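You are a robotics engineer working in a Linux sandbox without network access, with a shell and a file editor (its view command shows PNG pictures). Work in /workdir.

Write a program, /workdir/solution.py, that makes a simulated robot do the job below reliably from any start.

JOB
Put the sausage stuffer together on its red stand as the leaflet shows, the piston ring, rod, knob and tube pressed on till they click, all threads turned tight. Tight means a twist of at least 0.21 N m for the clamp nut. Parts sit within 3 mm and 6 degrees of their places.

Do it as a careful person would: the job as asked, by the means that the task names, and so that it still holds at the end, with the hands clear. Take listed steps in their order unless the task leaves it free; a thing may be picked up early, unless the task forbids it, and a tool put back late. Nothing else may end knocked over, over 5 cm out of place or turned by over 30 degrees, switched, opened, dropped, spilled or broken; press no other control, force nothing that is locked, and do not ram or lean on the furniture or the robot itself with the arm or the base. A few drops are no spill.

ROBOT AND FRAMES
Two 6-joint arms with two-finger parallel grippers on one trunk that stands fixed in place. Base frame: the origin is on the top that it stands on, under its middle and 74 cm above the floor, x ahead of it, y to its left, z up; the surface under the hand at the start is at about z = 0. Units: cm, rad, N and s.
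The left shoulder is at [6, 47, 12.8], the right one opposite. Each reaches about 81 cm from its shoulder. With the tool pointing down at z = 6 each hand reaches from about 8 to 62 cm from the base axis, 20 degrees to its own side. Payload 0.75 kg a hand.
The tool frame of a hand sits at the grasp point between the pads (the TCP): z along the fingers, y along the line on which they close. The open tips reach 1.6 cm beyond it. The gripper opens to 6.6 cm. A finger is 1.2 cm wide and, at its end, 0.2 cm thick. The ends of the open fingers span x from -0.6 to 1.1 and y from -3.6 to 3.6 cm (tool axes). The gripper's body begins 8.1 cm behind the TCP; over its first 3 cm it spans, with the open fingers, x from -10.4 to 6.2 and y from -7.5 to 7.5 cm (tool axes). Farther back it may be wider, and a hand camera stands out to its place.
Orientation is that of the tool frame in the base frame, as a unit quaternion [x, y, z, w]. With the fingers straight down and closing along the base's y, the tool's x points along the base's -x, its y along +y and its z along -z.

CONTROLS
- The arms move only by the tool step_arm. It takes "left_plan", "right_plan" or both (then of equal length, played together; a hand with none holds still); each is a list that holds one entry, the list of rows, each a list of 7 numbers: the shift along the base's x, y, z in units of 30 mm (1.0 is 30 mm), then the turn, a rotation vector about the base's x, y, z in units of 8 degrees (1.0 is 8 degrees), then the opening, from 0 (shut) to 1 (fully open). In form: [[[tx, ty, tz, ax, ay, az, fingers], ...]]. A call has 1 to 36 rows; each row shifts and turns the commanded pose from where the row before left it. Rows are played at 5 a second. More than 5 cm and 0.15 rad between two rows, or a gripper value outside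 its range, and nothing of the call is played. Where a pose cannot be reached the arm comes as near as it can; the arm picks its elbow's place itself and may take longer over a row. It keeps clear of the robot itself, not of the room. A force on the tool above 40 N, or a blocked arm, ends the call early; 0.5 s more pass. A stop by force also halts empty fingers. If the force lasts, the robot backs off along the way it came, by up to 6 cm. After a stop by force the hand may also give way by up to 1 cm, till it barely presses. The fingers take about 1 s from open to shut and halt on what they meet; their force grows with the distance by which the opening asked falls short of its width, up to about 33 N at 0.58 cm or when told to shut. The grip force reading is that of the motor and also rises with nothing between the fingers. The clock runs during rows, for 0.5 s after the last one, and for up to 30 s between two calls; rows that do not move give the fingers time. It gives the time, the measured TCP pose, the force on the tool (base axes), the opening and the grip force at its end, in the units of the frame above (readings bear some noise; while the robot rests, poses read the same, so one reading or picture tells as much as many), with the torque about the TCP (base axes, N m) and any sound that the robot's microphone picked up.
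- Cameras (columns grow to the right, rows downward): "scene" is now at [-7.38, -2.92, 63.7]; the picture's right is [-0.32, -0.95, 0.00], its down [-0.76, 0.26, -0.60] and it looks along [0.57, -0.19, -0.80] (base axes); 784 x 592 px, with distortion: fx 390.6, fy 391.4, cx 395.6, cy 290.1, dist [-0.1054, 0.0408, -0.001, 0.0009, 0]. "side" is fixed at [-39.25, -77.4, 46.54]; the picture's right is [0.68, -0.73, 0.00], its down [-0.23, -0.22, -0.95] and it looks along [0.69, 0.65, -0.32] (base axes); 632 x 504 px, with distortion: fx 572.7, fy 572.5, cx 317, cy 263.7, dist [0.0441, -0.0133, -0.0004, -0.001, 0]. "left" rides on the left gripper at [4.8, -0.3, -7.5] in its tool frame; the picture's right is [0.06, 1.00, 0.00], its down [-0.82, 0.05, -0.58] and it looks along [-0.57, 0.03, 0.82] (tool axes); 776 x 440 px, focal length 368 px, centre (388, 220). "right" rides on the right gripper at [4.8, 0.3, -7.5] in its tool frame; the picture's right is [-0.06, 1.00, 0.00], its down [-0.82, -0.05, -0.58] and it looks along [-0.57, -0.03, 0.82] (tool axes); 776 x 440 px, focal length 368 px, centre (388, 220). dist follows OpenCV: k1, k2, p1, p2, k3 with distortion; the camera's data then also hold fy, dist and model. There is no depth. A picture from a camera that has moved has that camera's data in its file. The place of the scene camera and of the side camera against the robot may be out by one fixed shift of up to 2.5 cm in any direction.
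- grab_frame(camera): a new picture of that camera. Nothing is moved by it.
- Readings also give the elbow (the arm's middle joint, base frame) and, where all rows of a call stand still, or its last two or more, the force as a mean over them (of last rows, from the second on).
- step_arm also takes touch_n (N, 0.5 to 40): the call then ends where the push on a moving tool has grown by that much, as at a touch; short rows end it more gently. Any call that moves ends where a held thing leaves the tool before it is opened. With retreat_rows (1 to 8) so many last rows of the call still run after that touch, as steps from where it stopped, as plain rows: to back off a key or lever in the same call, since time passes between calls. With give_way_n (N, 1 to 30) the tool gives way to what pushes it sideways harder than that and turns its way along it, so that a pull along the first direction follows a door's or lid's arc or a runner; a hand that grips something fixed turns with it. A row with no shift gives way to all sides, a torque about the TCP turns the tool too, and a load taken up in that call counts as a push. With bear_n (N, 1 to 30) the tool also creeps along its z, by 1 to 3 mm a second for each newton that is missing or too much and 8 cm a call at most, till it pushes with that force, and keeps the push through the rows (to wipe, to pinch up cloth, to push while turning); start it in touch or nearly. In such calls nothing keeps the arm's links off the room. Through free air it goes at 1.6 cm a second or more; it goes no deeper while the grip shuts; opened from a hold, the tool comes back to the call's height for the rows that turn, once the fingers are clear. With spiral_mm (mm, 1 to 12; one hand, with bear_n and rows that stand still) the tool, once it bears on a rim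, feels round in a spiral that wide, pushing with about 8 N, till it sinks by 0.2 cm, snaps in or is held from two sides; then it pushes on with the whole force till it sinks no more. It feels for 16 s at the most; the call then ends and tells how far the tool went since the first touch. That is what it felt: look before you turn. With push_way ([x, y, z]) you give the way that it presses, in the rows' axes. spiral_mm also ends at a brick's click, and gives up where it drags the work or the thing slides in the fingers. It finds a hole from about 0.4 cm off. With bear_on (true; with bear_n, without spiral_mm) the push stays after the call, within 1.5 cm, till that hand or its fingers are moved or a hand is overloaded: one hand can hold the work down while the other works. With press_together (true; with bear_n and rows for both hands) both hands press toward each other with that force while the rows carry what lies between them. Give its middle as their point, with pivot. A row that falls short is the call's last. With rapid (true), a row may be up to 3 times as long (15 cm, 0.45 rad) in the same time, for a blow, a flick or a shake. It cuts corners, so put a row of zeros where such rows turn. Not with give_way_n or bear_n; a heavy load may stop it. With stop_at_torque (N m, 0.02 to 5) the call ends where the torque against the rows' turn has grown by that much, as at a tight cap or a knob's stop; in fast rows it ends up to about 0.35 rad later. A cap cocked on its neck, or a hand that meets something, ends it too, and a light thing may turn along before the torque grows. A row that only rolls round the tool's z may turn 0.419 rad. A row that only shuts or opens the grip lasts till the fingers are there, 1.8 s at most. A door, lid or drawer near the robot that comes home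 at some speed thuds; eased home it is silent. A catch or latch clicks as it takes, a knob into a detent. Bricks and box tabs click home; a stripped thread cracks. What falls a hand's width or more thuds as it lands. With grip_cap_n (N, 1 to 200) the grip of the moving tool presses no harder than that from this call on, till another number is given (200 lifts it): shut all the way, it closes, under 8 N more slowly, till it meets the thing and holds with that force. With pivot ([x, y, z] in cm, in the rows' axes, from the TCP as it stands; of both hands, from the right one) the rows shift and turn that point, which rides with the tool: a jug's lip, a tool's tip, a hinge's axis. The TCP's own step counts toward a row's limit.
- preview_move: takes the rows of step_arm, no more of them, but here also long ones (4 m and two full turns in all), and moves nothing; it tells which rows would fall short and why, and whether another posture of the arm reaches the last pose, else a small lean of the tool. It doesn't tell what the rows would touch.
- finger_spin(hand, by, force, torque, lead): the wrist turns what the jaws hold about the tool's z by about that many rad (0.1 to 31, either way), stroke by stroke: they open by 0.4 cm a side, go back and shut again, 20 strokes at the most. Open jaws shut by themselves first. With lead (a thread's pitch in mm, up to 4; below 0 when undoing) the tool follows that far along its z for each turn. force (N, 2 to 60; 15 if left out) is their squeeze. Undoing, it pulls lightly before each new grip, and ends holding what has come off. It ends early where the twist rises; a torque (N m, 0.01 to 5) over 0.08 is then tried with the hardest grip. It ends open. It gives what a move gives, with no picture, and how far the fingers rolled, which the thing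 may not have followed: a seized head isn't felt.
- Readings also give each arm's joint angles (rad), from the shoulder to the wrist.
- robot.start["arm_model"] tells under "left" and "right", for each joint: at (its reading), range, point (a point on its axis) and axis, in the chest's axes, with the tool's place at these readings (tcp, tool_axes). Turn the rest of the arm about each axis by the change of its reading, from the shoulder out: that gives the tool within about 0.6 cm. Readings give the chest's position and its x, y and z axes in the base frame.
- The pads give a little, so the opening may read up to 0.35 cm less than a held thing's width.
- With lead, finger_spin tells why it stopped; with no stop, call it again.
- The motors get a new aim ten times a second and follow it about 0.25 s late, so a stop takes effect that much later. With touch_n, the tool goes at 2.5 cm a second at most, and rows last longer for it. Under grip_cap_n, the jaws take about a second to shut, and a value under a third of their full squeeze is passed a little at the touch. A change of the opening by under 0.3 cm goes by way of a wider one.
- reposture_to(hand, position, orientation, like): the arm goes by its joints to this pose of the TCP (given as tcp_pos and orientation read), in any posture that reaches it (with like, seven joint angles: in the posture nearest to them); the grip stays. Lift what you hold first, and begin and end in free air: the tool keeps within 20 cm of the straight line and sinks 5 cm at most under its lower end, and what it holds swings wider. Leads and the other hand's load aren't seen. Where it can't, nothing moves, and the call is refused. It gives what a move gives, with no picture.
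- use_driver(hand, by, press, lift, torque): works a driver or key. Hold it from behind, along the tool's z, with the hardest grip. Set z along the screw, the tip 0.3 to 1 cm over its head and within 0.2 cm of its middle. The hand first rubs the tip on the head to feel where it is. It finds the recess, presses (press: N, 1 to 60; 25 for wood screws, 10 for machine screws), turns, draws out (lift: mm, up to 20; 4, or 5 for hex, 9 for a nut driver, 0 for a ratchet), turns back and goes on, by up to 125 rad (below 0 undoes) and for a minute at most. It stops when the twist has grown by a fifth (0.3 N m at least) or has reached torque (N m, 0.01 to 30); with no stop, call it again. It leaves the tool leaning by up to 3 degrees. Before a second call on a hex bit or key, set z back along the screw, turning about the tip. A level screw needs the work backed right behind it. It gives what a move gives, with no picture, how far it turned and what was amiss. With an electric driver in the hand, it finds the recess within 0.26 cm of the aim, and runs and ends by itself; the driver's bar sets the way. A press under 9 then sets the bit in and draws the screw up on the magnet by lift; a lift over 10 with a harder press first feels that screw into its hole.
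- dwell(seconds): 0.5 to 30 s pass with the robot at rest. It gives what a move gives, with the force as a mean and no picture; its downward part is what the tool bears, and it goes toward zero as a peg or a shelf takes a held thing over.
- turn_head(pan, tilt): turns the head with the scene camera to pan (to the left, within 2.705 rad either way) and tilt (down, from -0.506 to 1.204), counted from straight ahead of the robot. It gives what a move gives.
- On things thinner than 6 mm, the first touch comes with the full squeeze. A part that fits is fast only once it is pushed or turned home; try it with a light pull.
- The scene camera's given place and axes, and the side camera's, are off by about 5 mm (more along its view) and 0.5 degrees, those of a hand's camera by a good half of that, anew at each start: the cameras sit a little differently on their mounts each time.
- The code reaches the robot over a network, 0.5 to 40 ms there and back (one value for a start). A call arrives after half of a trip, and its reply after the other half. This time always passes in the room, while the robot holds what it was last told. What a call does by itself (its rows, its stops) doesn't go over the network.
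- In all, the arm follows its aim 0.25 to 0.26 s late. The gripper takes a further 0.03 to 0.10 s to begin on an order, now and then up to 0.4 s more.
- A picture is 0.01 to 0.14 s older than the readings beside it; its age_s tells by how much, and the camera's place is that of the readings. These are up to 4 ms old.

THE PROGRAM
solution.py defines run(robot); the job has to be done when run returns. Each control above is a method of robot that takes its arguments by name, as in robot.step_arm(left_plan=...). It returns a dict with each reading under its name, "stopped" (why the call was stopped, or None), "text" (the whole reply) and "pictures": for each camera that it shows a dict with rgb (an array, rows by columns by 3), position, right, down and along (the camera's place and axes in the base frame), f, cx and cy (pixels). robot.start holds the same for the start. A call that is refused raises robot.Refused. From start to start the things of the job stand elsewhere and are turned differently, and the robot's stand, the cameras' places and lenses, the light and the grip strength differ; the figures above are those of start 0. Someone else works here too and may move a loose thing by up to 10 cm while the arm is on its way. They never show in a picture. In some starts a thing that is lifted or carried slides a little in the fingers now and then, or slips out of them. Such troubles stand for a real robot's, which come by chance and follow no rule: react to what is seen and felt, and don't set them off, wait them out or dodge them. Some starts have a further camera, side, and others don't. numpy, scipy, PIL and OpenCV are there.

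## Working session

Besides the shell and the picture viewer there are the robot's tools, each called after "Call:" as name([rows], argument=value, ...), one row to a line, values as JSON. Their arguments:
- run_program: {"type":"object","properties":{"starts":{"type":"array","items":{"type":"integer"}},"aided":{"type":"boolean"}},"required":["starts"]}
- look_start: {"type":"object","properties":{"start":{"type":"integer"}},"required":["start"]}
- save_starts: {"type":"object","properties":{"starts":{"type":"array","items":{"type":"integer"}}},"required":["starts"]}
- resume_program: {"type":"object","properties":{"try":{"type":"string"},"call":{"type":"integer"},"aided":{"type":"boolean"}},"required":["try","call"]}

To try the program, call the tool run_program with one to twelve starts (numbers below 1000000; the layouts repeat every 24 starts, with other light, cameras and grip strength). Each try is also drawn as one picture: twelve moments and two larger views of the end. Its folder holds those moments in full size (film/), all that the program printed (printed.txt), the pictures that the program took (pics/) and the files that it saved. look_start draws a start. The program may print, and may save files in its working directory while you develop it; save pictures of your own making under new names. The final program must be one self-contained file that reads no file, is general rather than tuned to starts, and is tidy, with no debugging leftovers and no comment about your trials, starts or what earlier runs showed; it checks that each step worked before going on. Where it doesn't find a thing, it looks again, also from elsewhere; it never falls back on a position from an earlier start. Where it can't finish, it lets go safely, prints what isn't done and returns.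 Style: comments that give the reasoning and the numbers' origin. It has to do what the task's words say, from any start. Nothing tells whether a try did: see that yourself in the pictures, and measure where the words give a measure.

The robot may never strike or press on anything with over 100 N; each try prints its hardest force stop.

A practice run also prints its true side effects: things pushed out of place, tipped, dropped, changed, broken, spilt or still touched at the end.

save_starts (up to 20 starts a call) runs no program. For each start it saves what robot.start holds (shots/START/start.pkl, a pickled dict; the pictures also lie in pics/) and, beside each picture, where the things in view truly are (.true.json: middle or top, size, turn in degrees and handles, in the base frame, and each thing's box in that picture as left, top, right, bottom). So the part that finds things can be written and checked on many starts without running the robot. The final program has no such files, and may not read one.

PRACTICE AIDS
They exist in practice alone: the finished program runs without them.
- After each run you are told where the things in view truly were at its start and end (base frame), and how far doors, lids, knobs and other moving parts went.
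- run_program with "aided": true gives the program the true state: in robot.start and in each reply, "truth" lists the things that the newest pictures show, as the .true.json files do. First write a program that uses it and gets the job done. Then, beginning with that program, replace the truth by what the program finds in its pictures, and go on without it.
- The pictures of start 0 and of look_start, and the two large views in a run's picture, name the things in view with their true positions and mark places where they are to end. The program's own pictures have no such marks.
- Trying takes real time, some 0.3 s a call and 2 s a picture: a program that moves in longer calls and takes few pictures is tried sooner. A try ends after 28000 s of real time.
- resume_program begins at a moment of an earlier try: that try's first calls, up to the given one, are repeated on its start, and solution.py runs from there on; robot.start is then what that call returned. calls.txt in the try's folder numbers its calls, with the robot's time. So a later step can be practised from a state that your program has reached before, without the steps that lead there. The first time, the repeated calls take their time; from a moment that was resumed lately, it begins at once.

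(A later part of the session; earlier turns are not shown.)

Call:
run_program(starts=[120,121,122,123,124,125,126,127,128,129,130,131], aided=true)

```text
start 120: the program ran to its end; ended at 803 s after 519 calls; force stops 1, the hardest at 60 N; side effects: none; picture: runs/026_start120/film.png
truly, at the start (base frame, cm): base seal middle [31.4, -47.0, 2.0], turned 89.0 degrees; stuffer barrel middle [42.1, -4.1, 6.3], turned -154.0 degrees; piston middle [14.8, -3.5, 1.7], turned 92.0 degrees; yoke bar middle [20.2, -33.0, 0.6], turned -20.0 degrees; guide bush middle [20.2, -24.4, 1.0], turned 6.0 degrees; piston ring middle [40.7, -47.3, 2.1], turned 89.0 degrees; push rod middle [48.2, -47.5, 8.3], turned 89.0 degrees; clamp nut middle [30.0, -8.6, 0.8], turned -50.0 degrees; clamp nut middle [36.0, 5.9, 0.8], turned 88.0 degrees; palm knob middle [26.8, -16.4, 1.7], turned 33.0 degrees; stuffing tube middle [43.1, -35.7, 1.2], turned -60.0 degrees; walnut base middle [32.4, 41.7, 5.7], turned -90.0 degrees; parts rest middle [39.2, -47.2, 1.9], turned -1.0 degrees; leaflet middle [62.3, 41.7, 13.3], turned -90.0 degrees; candle cup middle [45.4, 34.2, 1.6], turned 90.0 degrees; candle middle [36.9, 67.0, 4.4], turned 90.0 degrees
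truly, at the end (base frame, cm): base seal middle [35.9, -20.8, 4.8], turned 144.0 degrees; stuffer barrel middle [35.9, -20.8, 11.3], turned -136.0 degrees; piston middle [36.0, -20.9, 6.8], turned 75.0 degrees; yoke bar middle [35.8, -20.8, 18.2], turned 90.0 degrees; guide bush middle [35.9, -20.9, 18.7], turned -12.0 degrees; piston ring middle [36.0, -20.9, 6.4], turned 99.0 degrees; push rod middle [36.0, -20.9, 14.4], turned 144.0 degrees; clamp nut middle [35.9, -15.4, 19.6], turned 173.0 degrees; clamp nut middle [35.9, -26.2, 19.6], turned 116.0 degrees; palm knob middle [35.9, -20.9, 22.4], turned 23.0 degrees; stuffing tube middle [25.6, -20.8, 3.0], turned 90.0 degrees; walnut base middle [32.4, 41.7, 5.7], turned -90.0 degrees; parts rest middle [39.1, -47.3, 1.9], turned -2.0 degrees; leaflet middle [62.3, 41.7, 13.3], turned -90.0 degrees; candle cup middle [45.4, 34.2, 1.6], turned 90.0 degrees; candle middle [36.9, 67.0, 4.4], turned 90.0 degrees
HUNT knob 3 views truth ([-28.0, 9.0, 2.0], 61) found [-28.3   9.1   1.7] 0
mount knob: the knob has been moved
HUNT knob 2 views truth ([-28.0, 9.0, 2.0], 61) found [-28.2   9.2   2. ] 63
DROP tube u 0.26 at [11.68 -8.74 19.81]
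mount tube: let fall on purpose
HUNT tube 2 views truth ([14.0, -5.9, 1.2], 96) found [14.1 -5.6  1.2] 96
mount tube: the tube needs another grip
The stuffer is together.

start 121: the program ran to its end; ended at 469 s after 273 calls; force stops 0; side effects: none; picture: runs/026_start121/film.png
truly, at the start (base frame, cm): base seal middle [25.3, -38.9, 2.0], turned 80.0 degrees; stuffer barrel middle [26.0, 7.0, 6.3], turned 93.0 degrees; piston middle [37.9, -1.6, 1.7], turned 129.0 degrees; yoke bar middle [16.8, -29.6, 0.6], turned -175.0 degrees; guide bush middle [21.3, -3.0, 1.0], turned 137.0 degrees; piston ring middle [34.4, -40.5, 2.1], turned 80.0 degrees; push rod middle [41.8, -41.7, 8.3], turned 80.0 degrees; clamp nut middle [42.5, -13.4, 0.8], turned -70.0 degrees; clamp nut middle [19.1, -21.3, 0.8], turned 147.0 degrees; palm knob middle [9.1, -10.3, 1.7], turned 99.0 degrees; stuffing tube middle [40.4, -28.2, 1.2], turned -58.0 degrees; parts rest middle [33.0, -40.2, 1.9], turned -10.0 degrees; walnut base middle [27.4, 46.7, 5.7], turned -90.0 degrees; candle cup middle [40.4, 39.2, 1.6], turned 90.0 degrees; leaflet middle [57.3, 46.7, 13.3], turned -90.0 degrees; candle middle [31.9, 72.0, 4.4], turned 90.0 degrees
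truly, at the end (base frame, cm): base seal middle [30.9, -15.8, 4.9], turned 107.0 degrees; stuffer barrel middle [30.9, -15.7, 11.4], turned 85.0 degrees; piston middle [30.9, -15.8, 6.8], turned 128.0 degrees; yoke bar middle [30.8, -15.7, 18.2], turned -90.0 degrees; guide bush middle [30.8, -15.7, 18.7], turned 136.0 degrees; piston ring middle [30.9, -15.8, 6.4], turned 3.0 degrees; push rod middle [30.9, -15.8, 14.4], turned 124.0 degrees; clamp nut middle [30.9, -21.2, 20.3], turned -46.0 degrees; clamp nut middle [2.2, -27.8, 0.8], turned 72.0 degrees; palm knob middle [30.9, -15.8, 22.5], turned 130.0 degrees; stuffing tube middle [16.8, -17.4, 1.2], turned -88.0 degrees; walnut base middle [27.4, 46.7, 5.7], turned -90.0 degrees; candle cup middle [40.4, 39.2, 1.6], turned 90.0 degrees; leaflet middle [57.3, 46.7, 13.3], turned -90.0 degrees; antler sleeve middle [20.4, 16.5, 1.7], turned 90.0 degrees; parts rest middle [32.9, -40.2, 1.9], turned -10.0 degrees
material ('knob',) let fall on purpose
HUNT knob 3 views truth ([-1.3, 0.3, 22.5], 0) found None None
material ('knob',) material only
DROP tube u 1.10 at [-8.68  0.18  2.71]
material ('tube',) let fall on purpose
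HUNT tube 3 views truth ([-15.4, -1.4, 1.2], 95) found None None
material ('tube',) material only
The stuffer is together.

start 122: the program ran to its end; ended at 334 s after 181 calls; force stops 0; side effects: stuffer seal on the floor; picture: runs/026_start122/film.png
truly, at the start (base frame, cm): base seal middle [29.7, -47.0, 2.0], turned 101.0 degrees; stuffer barrel middle [33.5, -5.9, 6.3], turned -142.0 degrees; piston middle [14.6, -13.9, 1.7], turned -32.0 degrees; yoke bar middle [13.1, -31.0, 0.6], turned 174.0 degrees; guide bush middle [20.8, 6.0, 1.0], turned -68.0 degrees; piston ring middle [38.8, -45.3, 2.1], turned 101.0 degrees; push rod middle [46.2, -43.9, 8.3], turned 101.0 degrees; clamp nut middle [30.7, 5.8, 0.8], turned 114.0 degrees; clamp nut middle [45.5, -9.8, 0.8], turned 123.0 degrees; palm knob middle [46.8, -22.5, 1.7], turned 12.0 degrees; stuffing tube middle [44.7, -31.9, 1.2], turned -65.0 degrees; walnut base middle [32.4, 41.7, 5.7], turned -90.0 degrees; parts rest middle [37.4, -45.5, 1.9], turned 11.0 degrees; candle middle [29.9, 67.0, 4.4], turned 90.0 degrees; candle middle [36.9, 67.0, 4.4], turned 90.0 degrees; candle cup middle [45.4, 34.2, 1.6], turned 90.0 degrees
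truly, at the end (base frame, cm): base seal middle [-24.2, 9.2, -71.0], turned -162.0 degrees; stuffer barrel middle [33.5, -5.8, 6.3], turned -143.0 degrees; piston middle [12.8, -12.8, 1.7], turned 125.0 degrees; yoke bar middle [24.5, -20.1, 0.6], turned -103.0 degrees; guide bush middle [16.1, 9.7, 1.0], turned -66.0 degrees; piston ring middle [37.0, -20.4, 6.1], turned -118.0 degrees; push rod middle [46.2, -43.9, 8.3], turned 101.0 degrees; clamp nut middle [30.7, 5.8, 0.8], turned 114.0 degrees; clamp nut middle [19.1, 1.9, 0.8], turned 107.0 degrees; palm knob middle [42.5, -20.5, 1.7], turned 16.0 degrees; stuffing tube middle [19.1, -8.1, 1.2], turned -101.0 degrees; walnut base middle [32.4, 41.7, 5.7], turned -90.0 degrees; antler sleeve middle [32.4, 11.5, 1.7], turned 140.0 degrees; antler sleeve middle [25.4, 11.5, 1.7], turned 90.0 degrees; antler sleeve middle [39.4, 11.5, 1.7], turned -170.0 degrees; leaflet middle [62.3, -20.8, 13.3], turned -90.0 degrees
material ('knob',) let fall on purpose
HUNT knob 3 views truth ([6.1, 0.9, 1.7], 0) found None None
material ('knob',) material only
DROP tube u 0.71 at [ 0.17  1.34 19.35]
material ('tube',) let fall on purpose
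HUNT tube 3 views truth ([-17.3, 13.3, 1.2], 95) found None None
material ('tube',) material only
The stuffer is together.

start 123: the program ran to its end; ended at 238 s after 123 calls; force stops 1, the hardest at 40 N; side effects: none; picture: runs/026_start123/film.png
truly, at the start (base frame, cm): base seal middle [21.7, -44.4, 2.0], turned 69.0 degrees; stuffer barrel middle [16.4, -0.4, 6.3], turned 85.0 degrees; piston middle [25.4, 5.0, 1.7], turned 17.0 degrees; yoke bar middle [22.5, -13.0, 0.6], turned 24.0 degrees; guide bush middle [46.5, -21.5, 1.0], turned 8.0 degrees; piston ring middle [30.4, -47.7, 2.1], turned 69.0 degrees; push rod middle [37.4, -50.3, 8.3], turned 69.0 degrees; clamp nut middle [35.1, -5.3, 0.8], turned 51.0 degrees; clamp nut middle [37.8, 1.7, 0.8], turned 122.0 degrees; palm knob middle [19.5, -25.8, 1.7], turned 14.0 degrees; stuffing tube middle [39.7, -33.4, 1.2], turned -98.0 degrees; walnut base middle [32.4, 41.7, 5.7], turned -90.0 degrees; candle middle [29.9, 67.0, 4.4], turned 90.0 degrees; candle middle [36.9, 67.0, 4.4], turned 90.0 degrees; candle cup middle [45.4, 34.2, 1.6], turned 90.0 degrees; candle middle [43.9, 67.0, 4.4], turned 90.0 degrees
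truly, at the end (base frame, cm): base seal middle [36.0, -20.8, 4.9], turned 105.0 degrees; stuffer barrel middle [16.4, -0.4, 6.3], turned 85.0 degrees; piston middle [35.9, -20.7, 6.8], turned -9.0 degrees; yoke bar middle [35.9, -20.8, 18.4], turned 90.0 degrees; guide bush middle [46.5, -21.5, 1.0], turned 8.0 degrees; piston ring middle [31.1, -47.6, 2.1], turned 65.0 degrees; push rod middle [37.4, -50.3, 8.3], turned 69.0 degrees; clamp nut middle [35.1, -5.3, 0.8], turned 51.0 degrees; clamp nut middle [37.8, 1.7, 0.8], turned 122.0 degrees; palm knob middle [19.5, -25.8, 1.7], turned 14.0 degrees; stuffing tube middle [39.7, -33.4, 1.2], turned -98.0 degrees; leaflet middle [62.3, -20.8, 13.3], turned -90.0 degrees; walnut base middle [32.4, 41.7, 5.7], turned -90.0 degrees; candle middle [29.9, 67.0, 4.4], turned 90.0 degrees; antler sleeve middle [39.4, 11.5, 1.7], turned -170.0 degrees; candle middle [36.9, 67.0, 4.4], turned 90.0 degrees
DROP yoke u 1.03 at [ 0.01  0.14 23.73]
material ('yoke',) let fall on purpose
HUNT yoke 3 views truth ([-0.3, 1.2, 21.4], 0) found None None
material ('yoke',) material only
material ('bush',) the arm ran into something
HUNT bush 0 views truth  found [10.6 -1.   1. ] 0
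Traceback (most recent call last):
KeyError: 'bush'

start 124: the program ran to its end; ended at 373 s after 191 calls; force stops 0; side effects: none; picture: runs/026_start124/film.png
truly, at the start (base frame, cm): base seal middle [25.7, -48.0, 2.0], turned 95.0 degrees; stuffer barrel middle [47.1, -3.8, 6.3], turned -58.0 degrees; piston middle [23.5, -15.3, 1.7], turned 135.0 degrees; yoke bar middle [34.2, -3.8, 0.6], turned -179.0 degrees; guide bush middle [31.0, 5.5, 1.0], turned 179.0 degrees; piston ring middle [34.9, -47.2, 2.1], turned 95.0 degrees; push rod middle [42.4, -46.6, 8.3], turned 95.0 degrees; clamp nut middle [22.1, -5.5, 0.8], turned -170.0 degrees; clamp nut middle [45.2, 5.3, 0.8], turned -2.0 degrees; palm knob middle [24.1, -29.2, 1.7], turned -109.0 degrees; stuffing tube middle [36.7, -36.4, 1.2], turned -84.0 degrees; walnut base middle [32.4, 41.7, 5.7], turned -90.0 degrees; parts rest middle [33.4, -47.3, 1.9], turned 5.0 degrees; leaflet middle [62.3, 41.7, 13.3], turned -90.0 degrees; candle cup middle [45.4, 34.2, 1.6], turned 90.0 degrees; candle middle [36.9, 67.0, 4.4], turned 90.0 degrees
truly, at the end (base frame, cm): base seal middle [35.0, -19.0, 6.7], turned -97.0 degrees; stuffer barrel middle [47.1, -3.8, 6.3], turned -58.0 degrees; piston middle [27.5, -8.6, 1.8], turned -91.0 degrees; yoke bar middle [39.8, -19.1, 11.5], turned 136.0 degrees; guide bush middle [31.0, 5.5, 1.0], turned 179.0 degrees; piston ring middle [44.5, -31.9, 0.4], turned -150.0 degrees; push rod middle [42.4, -46.6, 8.3], turned 95.0 degrees; clamp nut middle [35.9, -26.2, 20.3], turned 143.0 degrees; clamp nut middle [35.9, -15.4, 20.3], turned -71.0 degrees; palm knob middle [24.0, -29.0, 1.7], turned -104.0 degrees; stuffing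 tube middle [22.3, -21.5, 1.2], turned -82.0 degrees; walnut base middle [32.4, 41.7, 5.7], turned -90.0 degrees; leaflet middle [62.3, 41.7, 13.3], turned -90.0 degrees; candle cup middle [45.4, 34.2, 1.6], turned 90.0 degrees; candle middle [36.9, 67.0, 4.4], turned 90.0 degrees; candle middle [43.9, 67.0, 4.4], turned 90.0 degrees
material ('knob',) let fall on purpose
HUNT knob 3 views truth ([-12.1, -8.0, 1.7], 0) found None None
material ('knob',) material only
DROP tube u 1.00 at [-8.58  0.03  3.05]
material ('tube',) let fall on purpose
HUNT tube 3 views truth ([-13.8, -0.5, 1.2], 95) found None None
material ('tube',) material only
The stuffer is together.

start 125: the program ran to its end; ended at 452 s after 271 calls; force stops 1, the hardest at 40 N; side effects: none; picture: runs/026_start125/film.png
truly, at the start (base frame, cm): base seal middle [20.5, -39.8, 2.0], turned 73.0 degrees; stuffer barrel middle [38.4, 4.1, 6.3], turned 70.0 degrees; piston middle [15.3, -7.2, 1.7], turned -50.0 degrees; yoke bar middle [15.4, -18.9, 0.6], turned 176.0 degrees; guide bush middle [27.6, -4.8, 1.0], turned -76.0 degrees; piston ring middle [29.4, -42.5, 2.1], turned 73.0 degrees; push rod middle [36.6, -44.8, 8.3], turned 73.0 degrees; clamp nut middle [37.4, -5.8, 0.8], turned 47.0 degrees; clamp nut middle [16.5, 0.5, 0.8], turned -117.0 degrees; palm knob middle [20.9, -26.7, 1.7], turned 124.0 degrees; stuffing tube middle [31.6, -28.4, 1.2], turned -88.0 degrees; leaflet middle [57.3, 46.7, 13.3], turned -90.0 degrees; candle cup middle [40.4, 39.2, 1.6], turned 90.0 degrees; parts rest middle [28.0, -42.1, 1.9], turned -17.0 degrees; walnut base middle [27.4, 46.7, 5.7], turned -90.0 degrees; candle middle [38.9, 72.0, 4.4], turned 90.0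 degrees
truly, at the end (base frame, cm): base seal middle [30.9, -15.7, 4.9], turned 106.0 degrees; stuffer barrel middle [30.9, -15.8, 11.4], turned 74.0 degrees; piston middle [30.9, -15.8, 6.8], turned -76.0 degrees; yoke bar middle [16.7, -19.0, 2.0], turned -47.0 degrees; guide bush middle [27.7, -4.8, 1.0], turned -71.0 degrees; piston ring middle [30.9, -15.8, 6.4], turned 106.0 degrees; push rod middle [30.9, -15.8, 14.4], turned 123.0 degrees; clamp nut middle [45.4, -18.1, 0.8], turned 104.0 degrees; clamp nut middle [30.4, -18.4, 18.4], turned 169.0 degrees; palm knob middle [20.9, -26.8, 1.7], turned 125.0 degrees; stuffing tube middle [28.3, -35.4, 1.2], turned -120.0 degrees; leaflet middle [57.3, 46.7, 13.3], turned -90.0 degrees; candle cup middle [40.4, 39.2, 1.6], turned 90.0 degrees; walnut base middle [27.4, 46.7, 5.7], turned -90.0 degrees; parts rest middle [27.9, -42.1, 1.9], turned -17.0 degrees; candle middle [38.9, 72.0, 4.4], turned 90.0 degrees
material ('knob',) the arm ran into something
HUNT knob 3 views truth ([-10.6, -10.4, 1.7], 0) found None None
material ('knob',) material only
DROP tube u 0.40 at [  0.94 -13.98  12.97]
material ('tube',) let fall on purpose
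HUNT tube 3 views truth ([-3.2, -19.0, 1.2], 95) found None None
material ('tube',) material only
The stuffer is together.

start 126: the program ran to its end; ended at 996 s after 589 calls; force stops 0; side effects: none; picture: runs/026_start126/film.png
truly, at the start (base frame, cm): base seal middle [19.2, -40.0, 2.0], turned 87.0 degrees; stuffer barrel middle [46.5, -17.0, 6.3], turned -166.0 degrees; piston middle [11.2, -14.8, 1.7], turned -149.0 degrees; yoke bar middle [26.3, -9.2, 0.6], turned -115.0 degrees; guide bush middle [46.5, 5.4, 1.0], turned 82.0 degrees; piston ring middle [28.5, -40.5, 2.1], turned 87.0 degrees; push rod middle [36.0, -41.0, 8.3], turned 87.0 degrees; clamp nut middle [30.6, -27.5, 0.8], turned -74.0 degrees; clamp nut middle [28.3, 1.8, 0.8], turned 52.0 degrees; palm knob middle [39.0, -3.0, 1.7], turned 8.0 degrees; stuffing tube middle [44.0, -25.9, 1.2], turned -74.0 degrees; walnut base middle [32.4, 46.7, 5.7], turned -90.0 degrees; candle cup middle [45.4, 39.2, 1.6], turned 90.0 degrees; parts rest middle [27.0, -40.4, 1.9], turned -3.0 degrees; leaflet middle [62.3, 46.7, 13.3], turned -90.0 degrees; candle middle [36.9, 72.0, 4.4], turned 90.0 degrees
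truly, at the end (base frame, cm): base seal middle [36.0, -15.8, 4.9], turned -171.0 degrees; stuffer barrel middle [35.9, -15.8, 11.3], turned -130.0 degrees; piston middle [35.8, -15.7, 6.8], turned -160.0 degrees; yoke bar middle [35.9, -15.8, 18.2], turned -90.0 degrees; guide bush middle [35.8, -15.8, 18.7], turned 158.0 degrees; piston ring middle [35.8, -15.7, 6.4], turned 131.0 degrees; push rod middle [35.8, -15.8, 14.4], turned 142.0 degrees; clamp nut middle [35.9, -21.2, 19.6], turned 99.0 degrees; clamp nut middle [35.9, -10.4, 19.6], turned 15.0 degrees; palm knob middle [35.8, -15.7, 22.5], turned -47.0 degrees; stuffing tube middle [31.8, -11.1, 4.1], turned -157.0 degrees; walnut base middle [32.4, 46.7, 5.7], turned -90.0 degrees; candle cup middle [45.4, 39.2, 1.6], turned 90.0 degrees; leaflet middle [62.3, 46.7, 13.3], turned -90.0 degrees; antler sleeve middle [25.4, 16.5, 1.7], turned 90.0 degrees; parts rest middle [27.6, -40.3, 1.9], turned -3.0 degrees
mount knob: given up
mount knob: given up
FAILED mount ('knob',)
DROP tube u 0.72 at [-5.67  1.34 19.61]
material ('tube',) let fall on purpose
HUNT tube 3 views truth ([-3.8, 4.3, 4.1], 57) found None None
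material ('tube',) material only
The stuffer is together.

start 127: the program ran to its end; ended at 397 s after 207 calls; force stops 0; side effects: none; picture: runs/026_start127/film.png
truly, at the start (base frame, cm): base seal middle [23.6, -38.9, 2.0], turned 92.0 degrees; stuffer barrel middle [41.4, 6.4, 6.3], turned -36.0 degrees; piston middle [31.2, 4.5, 1.7], turned -89.0 degrees; yoke bar middle [9.7, -21.1, 0.6], turned -31.0 degrees; guide bush middle [39.5, -3.9, 1.0], turned -174.0 degrees; piston ring middle [32.8, -38.6, 2.1], turned 92.0 degrees; push rod middle [40.3, -38.4, 8.3], turned 92.0 degrees; clamp nut middle [26.8, -3.6, 0.8], turned 71.0 degrees; clamp nut middle [21.2, -23.9, 0.8], turned 142.0 degrees; palm knob middle [40.8, -18.5, 1.7], turned -135.0 degrees; stuffing tube middle [37.9, -27.9, 1.2], turned -63.0 degrees; leaflet middle [57.3, 46.7, 13.3], turned -90.0 degrees; candle cup middle [40.4, 39.2, 1.6], turned 90.0 degrees; parts rest middle [31.3, -38.6, 1.9], turned 2.0 degrees; walnut base middle [27.4, 46.7, 5.7], turned -90.0 degrees; candle middle [38.9, 72.0, 4.4], turned 90.0 degrees
truly, at the end (base frame, cm): base seal middle [30.9, -15.8, 4.8], turned 117.0 degrees; stuffer barrel middle [41.4, 6.4, 6.3], turned -36.0 degrees; piston middle [31.1, -15.9, 6.8], turned 174.0 degrees; yoke bar middle [9.5, -26.9, 0.6], turned 8.0 degrees; guide bush middle [31.1, 0.2, 1.0], turned -170.0 degrees; piston ring middle [33.0, -38.5, 2.1], turned 98.0 degrees; push rod middle [40.3, -38.4, 8.3], turned 92.0 degrees; clamp nut middle [30.8, -21.3, 20.9], turned 50.0 degrees; clamp nut middle [23.9, -28.5, 0.8], turned -141.0 degrees; palm knob middle [30.9, -15.6, 10.1], turned -114.0 degrees; stuffing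 tube middle [16.7, -17.0, 1.2], turned 65.0 degrees; leaflet middle [57.3, 46.7, 13.3], turned -90.0 degrees; candle cup middle [40.4, 39.2, 1.6], turned 90.0 degrees; walnut base middle [27.4, 46.7, 5.7], turned -90.0 degrees; antler sleeve middle [20.4, 16.5, 1.7], turned 90.0 degrees; parts rest middle [31.3, -38.6, 1.9], turned 2.0 degrees
material ('knob',) let fall on purpose
HUNT knob 3 views truth ([-0.4, 0.4, 10.1], 0) found None None
material ('knob',) material only
DROP tube u 0.82 at [-7.79  1.01 13.18]
material ('tube',) let fall on purpose
HUNT tube 3 views truth ([-14.6, -1.0, 1.2], 95) found None None
material ('tube',) material only
The stuffer is together.

start 128: the program ran to its end; ended at 670 s after 461 calls; force stops 0; side effects: none; picture: runs/026_start128/film.png
truly, at the start (base frame, cm): base seal middle [23.5, -39.6, 2.0], turned 82.0 degrees; stuffer barrel middle [37.7, 5.4, 6.3], turned 154.0 degrees; piston middle [21.0, -24.4, 1.7], turned -8.0 degrees; yoke bar middle [15.8, -7.2, 0.6], turned -138.0 degrees; guide bush middle [29.4, 8.1, 1.0], turned 178.0 degrees; piston ring middle [32.7, -40.9, 2.1], turned 82.0 degrees; push rod middle [40.2, -41.8, 8.3], turned 82.0 degrees; clamp nut middle [27.4, -1.8, 0.8], turned 51.0 degrees; clamp nut middle [23.6, 9.2, 0.8], turned 150.0 degrees; palm knob middle [40.7, -19.8, 1.7], turned 77.0 degrees; stuffing tube middle [33.4, -28.9, 1.2], turned -67.0 degrees; walnut base middle [27.4, 46.7, 5.7], turned -90.0 degrees; parts rest middle [31.3, -40.7, 1.9], turned -8.0 degrees; candle cup middle [40.4, 39.2, 1.6], turned 90.0 degrees; leaflet middle [57.3, 46.7, 13.3], turned -90.0 degrees; candle middle [31.9, 72.0, 4.4], turned 90.0 degrees
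truly, at the end (base frame, cm): base seal middle [30.8, -15.8, 4.9], turned 105.0 degrees; stuffer barrel middle [31.0, -15.8, 11.3], turned 158.0 degrees; piston middle [31.0, -15.7, 6.8], turned -13.0 degrees; yoke bar middle [30.8, -15.8, 18.2], turned -90.0 degrees; guide bush middle [30.9, -15.8, 18.7], turned 164.0 degrees; piston ring middle [31.0, -15.7, 6.4], turned 109.0 degrees; push rod middle [31.0, -15.7, 14.4], turned 125.0 degrees; clamp nut middle [30.9, -10.4, 19.6], turned -66.0 degrees; clamp nut middle [30.9, -21.2, 19.6], turned 164.0 degrees; palm knob middle [30.9, -15.8, 22.4], turned 133.0 degrees; stuffing tube middle [13.8, -38.1, 1.2], turned -151.0 degrees; parts rest middle [31.2, -40.7, 1.9], turned -8.0 degrees; walnut base middle [27.4, 46.7, 5.7], turned -90.0 degrees; candle cup middle [40.4, 39.2, 1.6], turned 90.0 degrees; leaflet middle [57.3, 46.7, 13.3], turned -90.0 degrees; candle middle [31.9, 72.0, 4.4], turned 90.0 degrees
mount tube: the tube can't be reached
mount tube: the tube can't be reached
mount tube: the tube can't be reached
mount tube: the tube can't be reached
mount tube: the tube can't be reached
mount tube: the tube can't be reached
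FAILED mount ('tube',)
The stuffer is together.

start 129: the program ran to its end; ended at 414 s after 222 calls; force stops 0; side effects: none; picture: runs/026_start129/film.png
truly, at the start (base frame, cm): base seal middle [10.2, -33.6, 2.0], turned 88.0 degrees; stuffer barrel middle [30.0, 2.8, 6.3], turned -96.0 degrees; piston middle [20.4, -1.5, 1.7], turned 177.0 degrees; yoke bar middle [12.5, -21.6, 0.6], turned 168.0 degrees; guide bush middle [39.1, -5.0, 1.0], turned 68.0 degrees; piston ring middle [19.5, -33.9, 2.1], turned 88.0 degrees; push rod middle [26.9, -34.2, 8.3], turned 88.0 degrees; clamp nut middle [12.4, -8.3, 0.8], turned 118.0 degrees; clamp nut middle [12.7, -14.2, 0.8], turned -51.0 degrees; palm knob middle [23.9, -11.4, 1.7], turned 71.0 degrees; stuffing tube middle [36.8, -27.6, 1.2], turned -53.0 degrees; walnut base middle [27.4, 46.7, 5.7], turned -90.0 degrees; candle cup middle [40.4, 39.2, 1.6], turned 90.0 degrees; parts rest middle [18.0, -33.8, 1.9], turned -2.0 degrees; leaflet middle [57.3, 46.7, 13.3], turned -90.0 degrees; candle middle [31.9, 72.0, 4.4], turned 90.0 degrees
truly, at the end (base frame, cm): base seal middle [30.9, -15.8, 4.9], turned 66.0 degrees; stuffer barrel middle [30.0, 2.8, 6.3], turned -96.0 degrees; piston middle [20.4, -29.6, 2.3], turned 148.0 degrees; yoke bar middle [42.5, -14.4, 3.3], turned 3.0 degrees; guide bush middle [39.3, -5.0, 1.0], turned 73.0 degrees; piston ring middle [30.9, -15.8, 5.5], turned 92.0 degrees; push rod middle [26.9, -34.2, 8.3], turned 88.0 degrees; clamp nut middle [10.4, -6.0, 0.8], turned 32.0 degrees; clamp nut middle [13.0, -13.4, 0.8], turned -48.0 degrees; palm knob middle [30.9, -15.7, 6.3], turned -6.0 degrees; stuffing tube middle [18.6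, -20.0, 1.2], turned -138.0 degrees; parts rest middle [18.0, -33.8, 1.9], turned -2.0 degrees; walnut base middle [27.4, 46.7, 5.7], turned -90.0 degrees; candle cup middle [40.4, 39.2, 1.6], turned 90.0 degrees; leaflet middle [57.3, 46.7, 13.3], turned -90.0 degrees; antler sleeve middle [20.4, 16.5, 1.7], turned 90.0 degrees
material ('knob',) let fall on purpose
HUNT knob 3 views truth ([-0.5, 0.4, 6.3], 0) found None None
material ('knob',) material only
DROP tube u 0.84 at [-8.6  -0.14 11.82]
material ('tube',) let fall on purpose
HUNT tube 3 views truth ([-12.8, -3.9, 1.2], 95) found None None
material ('tube',) material only
The stuffer is together.

start 130: the program ran to its end; ended at 397 s after 207 calls; force stops 0; side effects: none; picture: runs/026_start130/film.png
truly, at the start (base frame, cm): base seal middle [30.9, -43.6, 2.0], turned 93.0 degrees; stuffer barrel middle [37.5, 4.6, 6.3], turned 179.0 degrees; piston middle [46.9, 4.6, 1.7], turned 31.0 degrees; yoke bar middle [27.0, -31.5, 0.6], turned -9.0 degrees; guide bush middle [20.3, -20.2, 1.0], turned 171.0 degrees; piston ring middle [40.2, -43.0, 2.1], turned 93.0 degrees; push rod middle [47.7, -42.6, 8.3], turned 93.0 degrees; clamp nut middle [18.6, -12.6, 0.8], turned 112.0 degrees; clamp nut middle [30.4, -6.1, 0.8], turned -166.0 degrees; palm knob middle [12.4, -0.2, 1.7], turned 1.0 degrees; stuffing tube middle [44.0, -23.0, 1.2], turned -58.0 degrees; walnut base middle [32.4, 46.7, 5.7], turned -90.0 degrees; parts rest middle [38.7, -43.1, 1.9], turned 3.0 degrees; candle cup middle [45.4, 39.2, 1.6], turned 90.0 degrees; candle middle [29.9, 72.0, 4.4], turned 90.0 degrees; candle middle [36.9, 72.0, 4.4], turned 90.0 degrees
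truly, at the end (base frame, cm): base seal middle [35.9, -15.8, 4.8], turned 119.0 degrees; stuffer barrel middle [37.5, 4.6, 6.3], turned 179.0 degrees; piston middle [35.7, -15.8, 6.8], turned -59.0 degrees; yoke bar middle [16.9, -11.9, 0.6], turned -179.0 degrees; guide bush middle [35.9, -15.7, 9.5], turned 156.0 degrees; piston ring middle [40.8, -40.5, 1.6], turned 102.0 degrees; push rod middle [47.7, -42.6, 8.3], turned 93.0 degrees; clamp nut middle [18.7, -6.3, 0.8], turned 119.0 degrees; clamp nut middle [30.4, -6.1, 0.8], turned -166.0 degrees; palm knob middle [27.5, -9.4, 2.0], turned -68.0 degrees; stuffing tube middle [46.2, -19.7, 1.2], turned -72.0 degrees; leaflet middle [62.3, -15.8, 13.3], turned -90.0 degrees; walnut base middle [32.4, 46.7, 5.7], turned -90.0 degrees; parts rest middle [38.7, -43.1, 1.9], turned 3.0 degrees; candle cup middle [45.4, 39.2, 1.6], turned 90.0 degrees; antler sleeve middle [39.4, 16.5, 1.7], turned -170.0 degrees
material ('knob',) let fall on purpose
HUNT knob 3 views truth ([-8.7, 6.4, 2.0], 61) found None None
material ('knob',) material only
DROP tube u 0.37 at [12.6  -4.66 24.19]
material ('tube',) let fall on purpose
HUNT tube 3 views truth ([10.0, -3.9, 1.2], 95) found None None
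material ('tube',) material only
The stuffer is together.

start 131: the program ran to its end; ended at 792 s after 495 calls; force stops 0; side effects: none; picture: runs/026_start131/film.png
truly, at the start (base frame, cm): base seal middle [26.1, -42.1, 2.0], turned 99.0 degrees; stuffer barrel middle [24.8, -0.8, 6.3], turned -167.0 degrees; piston middle [35.1, 0.8, 1.7], turned -25.0 degrees; yoke bar middle [18.2, -30.6, 0.6], turned -4.0 degrees; guide bush middle [47.3, -1.5, 1.0], turned 161.0 degrees; piston ring middle [35.3, -40.7, 2.1], turned 99.0 degrees; push rod middle [42.8, -39.6, 8.3], turned 99.0 degrees; clamp nut middle [15.6, 10.0, 0.8], turned 125.0 degrees; clamp nut middle [25.3, -17.5, 0.8], turned 38.0 degrees; palm knob middle [46.3, 8.7, 1.7], turned -58.0 degrees; stuffing tube middle [42.8, -27.4, 1.2], turned -36.0 degrees; walnut base middle [32.4, 46.7, 5.7], turned -90.0 degrees; candle cup middle [45.4, 39.2, 1.6], turned 90.0 degrees; parts rest middle [33.9, -40.9, 1.9], turned 9.0 degrees; leaflet middle [62.3, 46.7, 13.3], turned -90.0 degrees; candle middle [36.9, 72.0, 4.4], turned 90.0 degrees
truly, at the end (base frame, cm): base seal middle [36.0, -15.7, 4.9], turned 8.0 degrees; stuffer barrel middle [35.9, -15.8, 11.4], turned -177.0 degrees; piston middle [35.9, -15.8, 6.8], turned 21.0 degrees; yoke bar middle [35.9, -15.8, 18.2], turned 90.0 degrees; guide bush middle [35.9, -15.8, 18.7], turned 128.0 degrees; piston ring middle [35.9, -15.8, 6.4], turned 104.0 degrees; push rod middle [35.9, -15.8, 14.4], turned 132.0 degrees; clamp nut middle [9.7, -15.2, 0.8], turned 25.0 degrees; clamp nut middle [37.3, -10.3, 20.2], turned -115.0 degrees; palm knob middle [44.4, -8.3, 2.2], turned 163.0 degrees; stuffing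 tube middle [38.5, -22.3, 1.8], turned 151.0 degrees; walnut base middle [32.4, 46.7, 5.7], turned -90.0 degrees; leaflet middle [62.3, -15.8, 13.3], turned -90.0 degrees; candle cup middle [45.4, 39.2, 1.6], turned 90.0 degrees; leaflet middle [62.3, 46.7, 13.3], turned -90.0 degrees; parts rest middle [33.8, -40.9, 1.9], turned 9.0 degrees
material ('knob',) let fall on purpose
HUNT knob 3 views truth ([8.0, 8.2, 2.2], 97) found None None
material ('knob',) material only
DROP tube u 0.26 at [ 9.86 -5.6  18.51]
material ('tube',) let fall on purpose
HUNT tube 3 views truth ([2.1, -5.8, 1.8], 98) found None None
material ('tube',) material only
The stuffer is together.
```

```bash
cd /workdir && for r in runs/026_*; do echo "== $r"; grep -E "^(DROP|HUNT|FAILED|mount|material|run_|tighten)" $r/trace.txt | grep -v -e "on purpose" -e "material only" -e "given up" | uniq -c | sed -e 's/^ *1 //' -e 's/  */ /g' -e 's/ views truth//' -e 's/found None None/-/' -e 's/^DROP \(.*\) u [0-9.]* at/D/' -e 's/^HUNT/H/' -e 's/, / /g' | tr '\n' ';' | sed -e 's/;D/\nD/g' | cut -c1-330; echo; done
```

```text
== runs/026_start120
tighten nut 1: the arm ran into something
D [-1.33 0.5 23.91];H knob 8 ([-28.0 9.0 2.0] 61) found [-28.5 9.4 2. ] 63;mount knob: the knob has been moved;H knob 3 ([-28.0 9.0 2.0] 61) found [-28.3 9.1 1.7] 0;mount knob: the knob has been moved;H knob 2 ([-28.0 9.0 2.0] 61) found [-28.2 9.2 2. ] 63
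D [11.68 -8.74 19.81];H tube 2 ([14.0 -5.9 1.2] 96) found [14.1 -5.6 1.2] 96;mount tube: the tube needs another grip;

== runs/026_start121
D [-1.52 -0.89 23.93];H yoke 3 ([-13.7 -2.9 0.6] 180) found [-12.5 -3. 0.6] 0;mount bush: the bush has been moved;H bush 2 ([-7.3 18.5 1.0] 0) found [-5.8 18.4 1. ] 0
D [-0.17 -0.02 23.93];H bush 9 ([-1.4 0.2 18.7] 0) found [ 7.2 38.6 1. ] 180; 8 mount bush: the bush can't be reached;FAILED mount ('bush',)
D [ 0.21 -5.37 24.85];H nut 1 3 ([-1.3 -5.2 20.3] 0) ([-30.0 -11.8 0.8] 180) -;material ('nut 2',) the nut 2 has been moved;H nut 2 3 ([-1.3 -5.2 20.3] 0) ([-30.0 -11.8 0.8] 180) -
D [ 0.09 0.04 25.82];H knob 3 ([-1.3 0.3 22.5] 0) -
D [-8.68 0.18 2.71];H tube 3 ([-15.4 -1.4 1.2] 95) -;

== runs/026_start122
D [ 0.76 -2.58 23.8 ];H seal 18 ([-67.5 28.4 -71.0] 90) ([-60.6 30.6 -71.0] 90) -;mount seal: the seal is nowhere to be seen;FAILED mount ('seal',)
D [-6.66 4.05 14.97];H piston 3 ([-10.1 4.5 1.7] 180) -
D [-0.18 -0.32 18.14];H ring 3 ([0.6 1.0 6.1] 151) -
D [-7.93 -0.97 21.36];H yoke 3 ([-11.9 1.3 0.6] 180) -;material ('bush',) the bush has been moved;H bush 3 ([-20.3 31.1 1.0] 0) -;material ('nut 1',) the nut 1 has been moved;H nut 1 1 ([-5.7 27.2 0.8] 0) ([9.1 11.6 0.8] 0) -
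D [ 3.45 7.87 22.29];H nut 2 3 ([-5.7 27.2 0.8] 0) ([-17.3 23.3 0.8] 0) -
D [ 6.61 0.29 16.37];H knob 3 ([6.1 0.9 1.7] 0) -
D [ 0.17 1.34 19.35];H tube 3 ([-17.3 13.3 1.2] 95) -;

== runs/026_start123
D [ 0.14 -0.06 21.03];H piston 18 ([-0.2 1.0 6.8] 0) -;mount piston: the piston is nowhere to be seen;FAILED mount ('piston',)
D [ -5.12 -26.85 16.35];H ring 3 ([-5.0 -25.9 2.1] 0) -
D [ 0.01 0.14 23.73];H yoke 3 ([-0.3 1.2 21.4] 0) -;material ('bush',) the arm ran into something;H bush 0 found [10.6 -1. 1. ] 0;

== runs/026_start124
D [-0.06 0.06 22.54];H seal 18 ([-1.1 2.0 6.7] 180) -;mount seal: the seal is nowhere to be seen;FAILED mount ('seal',)
D [-6.25 3.62 13.26];H piston 3 ([-8.6 12.4 1.8] 121) -
D [ 2.53 -14.35 22.09];H ring 3 ([8.4 -10.9 0.4] 180) -
D [ 0.02 -0. 23.55];H yoke 3 ([-0.0 0.3 20.5] 13) -;material ('bush',) the bush has been moved;H bush 2 ([-5.1 26.5 1.0] 0) -
D [-0.03 -5.48 24.99];H nut 1 3 ([9.1 26.3 0.8] 0) ([-0.2 -5.2 20.3] 0) -
D [-0.17 5.27 24.67];H nut 2 3 ([-0.2 5.6 20.3] 0) ([-0.2 -5.2 20.3] 0) -
D [-11.92 -8.1 11.7 ];H knob 3 ([-12.1 -8.0 1.7] 0) -
D [-8.58 0.03 3.05];H tube 3 ([-13.8 -0.5 1.2] 95) -;

== runs/026_start125
D [-18.83 4.59 10.13];H piston 2 ([-19.9 4.6 1.7] 0) found [-19.2 4.3 1.7] 0
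D [ 8.45 -20.64 17.97];H ring 2 ([8.6 -20.1 0.4] 0) found [ 8.8 -20.9 0.3] 0
D [-0.43 0.41 23.84];H yoke 10 ([-14.8 -2.6 2.0] 90) found [1.7 5.4 0.6] 0; 9 mount yoke: the yoke can't be reached;FAILED mount ('yoke',)
D [-3.23 11.08 12.19];H bush 3 ([-3.8 11.6 1.0] 0) -
D [-0.4 -3.79 26.84];H nut 1 3 ([5.9 10.6 0.8] 0) ([-1.1 -2.0 18.4] 180) -
D [ 4.91 9.14 17.39];H nut 2 3 ([-1.1 -2.0 18.4] 180) ([13.9 -1.7 0.8] 0) -;material ('knob',) the arm ran into something;H knob 3 ([-10.6 -10.4 1.7] 0) -
D [ 0.94 -13.98 12.97];H tube 3 ([-3.2 -19.0 1.2] 95) -;

== runs/026_start126
D [ -4.92 -11.15 21.41];H seal 2 ([-8.2 -17.0 0.3] 180) found [ -8.3 -16.7 0.3] 0
D [-20.44 2.53 7.2 ];H piston 2 ([-18.8 1.6 1.7] 0) found [-19.1 1.9 1.7] 0
D [ 0.16 -7.76 22.69];H ring 2 ([1.8 -20.7 0.9] 169) found [ 1.9 -20.5 0.4] 0;mount ring: the ring has been moved;H ring 5 ([1.8 -20.7 0.9] 169) found [ 1.7 -20.4 0.4] 0
D [-1.87 1.66 23.59];H yoke 2 ([-15.5 0.7 0.6] 0) found [-15.8 0.9 0.6] 0
D [ 6.33 6.47 22.97];H bush 2 ([15.3 -16.3 1.2] 64) found [ 14.8 -15.8 1. ] 0;mount bush: the bush has been moved;H bush 2 ([15.3 -16.3 1.2] 64) found [ 15.2 -15.9 1.3] 62
D [ -5.04 -11.53 11.78];H nut 1 2 ([-4.8 -11.9 0.8] 0) ([-7.3 17.2 0.8] 0) found [ -5. -11.6 0.8] 0
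D [-6.03 16.43 21.54];H nut 2 2 ([0.3 -5.8 19.7] 0) ([0.9 12.3 0.8] 0) found [ 0.4 12.7 0.8] 0
D [-0.03 -0.1 24.69];H knob 9 ([0.2 -0.3 22.5] 0) ([0.5 -0.8 23.0] 19) found [-17.9 -25.7 2. ] 63;mount knob: the knob has been moved;H knob 18 ([0.2 -0.3 22.5] 0) -;mount knob: the knob is nowhere to be seen;FAILED mount ('knob',)
D [-5.67 1.34 19.61];H tube 3 ([-3.8 4.3 4.1] 57) -;

== runs/026_start127
D [ 0.08 -0.12 8.85];H piston 18 ([-0.2 0.1 6.8] 0) -;mount piston: the piston is nowhere to be seen;FAILED mount ('piston',)
D [ 2.02 -22.73 19.35];H ring 3 ([1.7 -22.5 2.1] 0) -
D [-2.48 0.44 23.21];H yoke 3 ([-21.8 -10.9 0.6] 0) -;material ('bush',) there is nothing between the fingers;H bush 3 ([-0.2 16.2 1.0] 0) -
D [-0.03 -5.5 24.66];H nut 1 3 ([-0.5 -5.3 20.9] 15) ([-7.4 -12.5 0.8] 0) -;material ('nut 2',) the nut 2 has been moved;H nut 2 3 ([-0.5 -5.3 20.9] 15) ([-7.4 -12.5 0.8] 0) -
D [-0.02 0.08 26.23];H knob 3 ([-0.4 0.4 10.1] 0) -
D [-7.79 1.01 13.18];H tube 3 ([-14.6 -1.0 1.2] 95) -;

== runs/026_start128
D [ 9.59 -3.83 11.79];H knob 2 ([10.5 -4.4 1.7] 0) found [ 9.6 -3.8 1.7] 0
D [ -9.65 -21.18 15.38];H tube 2 ([-16.2 -22.8 1.2] 95) found [-16.8 -22.6 1.3] 95; 9 mount tube: the tube can't be reached;FAILED mount ('tube',);

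== runs/026_start129
D [-5.91 -2.79 18.6 ];H piston 18 ([-11.0 -13.5 2.3] 105) -;mount piston: the piston is nowhere to be seen;FAILED mount ('piston',)
D [ 0.02 -0.15 11.63];H ring 3 ([-0.5 0.3 5.5] 0) -
D [ 0.2 0.06 23.53];H yoke 3 ([11.1 1.7 3.3] 23) -
D [ 8.44 10.83 8.72];H bush 3 ([7.9 11.1 1.0] 0) -
D [-18. 1.81 8.54];H nut 1 3 ([-18.5 2.7 0.8] 0) ([-19.0 7.8 0.8] 0) -
D [-8.75 9.03 16.66];H nut 2 3 ([-18.5 2.7 0.8] 0) ([-21.0 10.1 0.8] 180) -
D [ 0.03 0.12 25.98];H knob 3 ([-0.5 0.4 6.3] 0) -
D [-8.6 -0.14 11.82];H tube 3 ([-12.8 -3.9 1.2] 95) -;

== runs/026_start130
D [ 10.27 -15.8 14.31];H seal 2 ([11.6 -14.7 0.3] 0) found [ 11.8 -14.9 0.2] 0
D [-0.16 -0.1 29.92];H piston 18 ([-0.5 0.0 6.8] 0) -;mount piston: the piston is nowhere to be seen;FAILED mount ('piston',)
D [ 4.78 -25.26 19.72];H ring 3 ([4.6 -24.7 1.6] 21) -
D [-1.27 -3.43 23.71];H yoke 3 ([-19.3 3.9 0.6] 0) -
D [ 0. -0.01 23.54];H bush 3 ([-0.3 0.1 9.5] 0) -;material ('nut 1',) the nut 1 has been moved;H nut 1 3 ([-5.8 9.7 0.8] 0) ([-17.5 9.5 0.8] 0) -
D [-5.62 9.76 10.17];H nut 2 3 ([-17.5 9.5 0.8] 0) ([-5.9 9.7 0.8] 0) -
D [-4.28 6.31 21.25];H knob 3 ([-8.7 6.4 2.0] 61) -
D [12.6 -4.66 24.19];H tube 3 ([10.0 -3.9 1.2] 95) -;

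== runs/026_start131
D [ 6.4 -3.75 25.99];H seal 2 ([7.6 -1.6 0.3] 0) found [ 8. -2.6 0.2] 0
D [11.37 7.49 18.01];H piston 2 ([13.4 10.0 1.7] 0) found [14.1 8.9 1.7] 0;mount piston: the piston needs another grip
D [ -0.64 -25.17 17.91];H ring 2 ([-1.2 -24.4 2.1] 0) found [ -1.3 -25.1 2.1] 0
D [-17.98 -14.62 17.62];H yoke 2 ([-18.4 -13.9 0.6] 0) found [-18.3 -14.1 0.6] 0
D [-0.39 0.15 23.81];H bush 4 ([-26.8 -5.0 1.2] 64) found [-26.4 -5.1 1.5] 90;mount bush: the bush doesn't go home
D [-0.14 -5.42 23.13];H nut 1 4 ([-26.7 1.3 0.8] 180) ([-11.1 -1.0 0.8] 0) found [-26.1 1.5 0.8] 180; 9 mount nut 1: the nut 1 can't be reached;FAILED mount ('nut 1',)
D [ 0.07 5.35 24.78];H nut 2 3 ([-26.7 1.3 0.8] 180) ([0.9 6.0 20.2] 90) -
D [ 1.38 1.54 42.59];H knob 3 ([8.0 8.2 2.2] 97) -
D [ 9.86 -5.6 18.51];H tube 3 ([2.1 -5.8 1.8] 98) -;
```

```bash
cd /workdir && for r in 120 123 125; do echo == $r; grep -B7 -A2 "passed its limit" runs/026_start$r/trace.txt | grep -v "fit " | cut -c1-260; done
```

```text
== 120
  #367 t546.3 step r1  p[35.96, -25.45, 21.23] F[3.6, 2.9, 0.5] Mz0.13 q6 2.346 w2.56 g20.6 
  #368 t547.0 step r1  p[35.97, -25.45, 21.23] F[2.9, 2.3, 0.5] Mz0.33 q6 2.365 w2.56 g21.4 
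  #369 t547.7 step r1  p[36.0, -25.45, 21.23] F[1.6, 1.0, 0.2] Mz0.39 q6 2.4 w2.56 g21.5 
  #370 t548.4 step r1  p[36.03, -25.46, 21.22] F[2.6, 1.1, 0.7] Mz0.39 q6 2.431 w2.54 g20.7 
  #371 t549.1 step r1  p[36.06, -25.47, 21.22] F[6.1, 1.9, 0.4] Mz0.35 q6 2.47 w2.54 g21.0 
  #372 t549.9 step r1  p[36.12, -25.46, 21.21] F[5.3, 1.9, 0.3] Mz0.39 q6 2.501 w2.54 g21.1 
  #373 t550.8 step r2  p[36.1, -25.42, 21.21] F[4.0, 2.1, 4.2] Mz-0.01 q6 2.498 w3.74 g0.2 
  #374 t552.8 step r10  p[33.52, -24.77, 21.29] F[-3.3, -3.2, -0.8] Mz0.06 q6 0.415 w4.15 g0.0 stops so far: 1, the hardest at 60 N | stopped in row 8 (right hand): the force on the tool passed its limit at 60 N (the readings are from after the stop); the comm
tighten nut 1: the arm ran into something
> tighten ['nut 1'] cpu46
== 123
  #119 t229.0 step r13  p[38.76, -29.84, 25.87] F[-10.1, -4.8, -7.4] Mz0.03 q6 -1.422 w6.45 g0.0 
  #120 pic truth [('yoke', [-0.1, 0.28, 21.4], 0, 90.0)]
  #121 t234.5 step r23  p[29.18, -16.4, 19.98] F[0.5, 0.6, 5.8] Mz0.03 q6 1.459 w6.45 g0.0 
  #122 pic truth [('yoke', [-0.1, 0.28, 21.4], 0, 90.0)]
HUNT yoke 3 views truth ([-0.3, 1.2, 21.4], 0) found None None
material ('yoke',) material only
> pick ['bush'] cpu47
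  #123 t237.8 step r17  p[36.92, -16.11, 23.21] F[-0.6, -0.9, -3.5] Mz0.0 q6 0.906 w4.65 g0.0 stops so far: 1, the hardest at 40 N | stopped in row 12 (right hand): the force on the tool passed its limit at 40 N (the readings are from after the stop); the comm
material ('bush',) the arm ran into something
HUNT bush 0 views truth  found [10.6 -1.   1. ] 0
== 125
material ('nut 2',) material only
> pick ['knob'] cpu57
  #243 t404.7 step r14  p[20.76, -26.9, 7.04] F[1.4, 0.7, 4.4] Mz-0.01 q6 0.84 w6.01 g0.1 
  #244 pic truth [('knob', [-10.0, -11.02, 1.7], 0, 124.0)]
  #245 t405.8 step r2  p[21.24, -26.39, 5.77] F[2.4, -2.2, 34.2] Mz0.12 q6 0.852 w5.91 g0.1 
  #246 t407.1 step r4  p[21.39, -26.29, 5.76] F[5.5, -2.9, 36.0] Mz-0.02 q6 0.859 w5.91 g0.0 
  #247 t408.8 step r4  p[21.41, -26.31, 5.78] F[-2.6, -2.5, 1.4] Mz0.02 q6 0.855 w6.01 g0.0 stops so far: 1, the hardest at 40 N | stopped in row 4 (right hand): the force on the tool passed its limit at 40 N (the readings are from after the stop); the command
material ('knob',) the arm ran into something
  #248 t411.8 step r11  p[15.39, -32.24, 19.99] F[1.3, 1.0, -7.2] Mz-0.04 q6 -0.024 w6.6 g0.1 stops so far: 1, the hardest at 40 N
```

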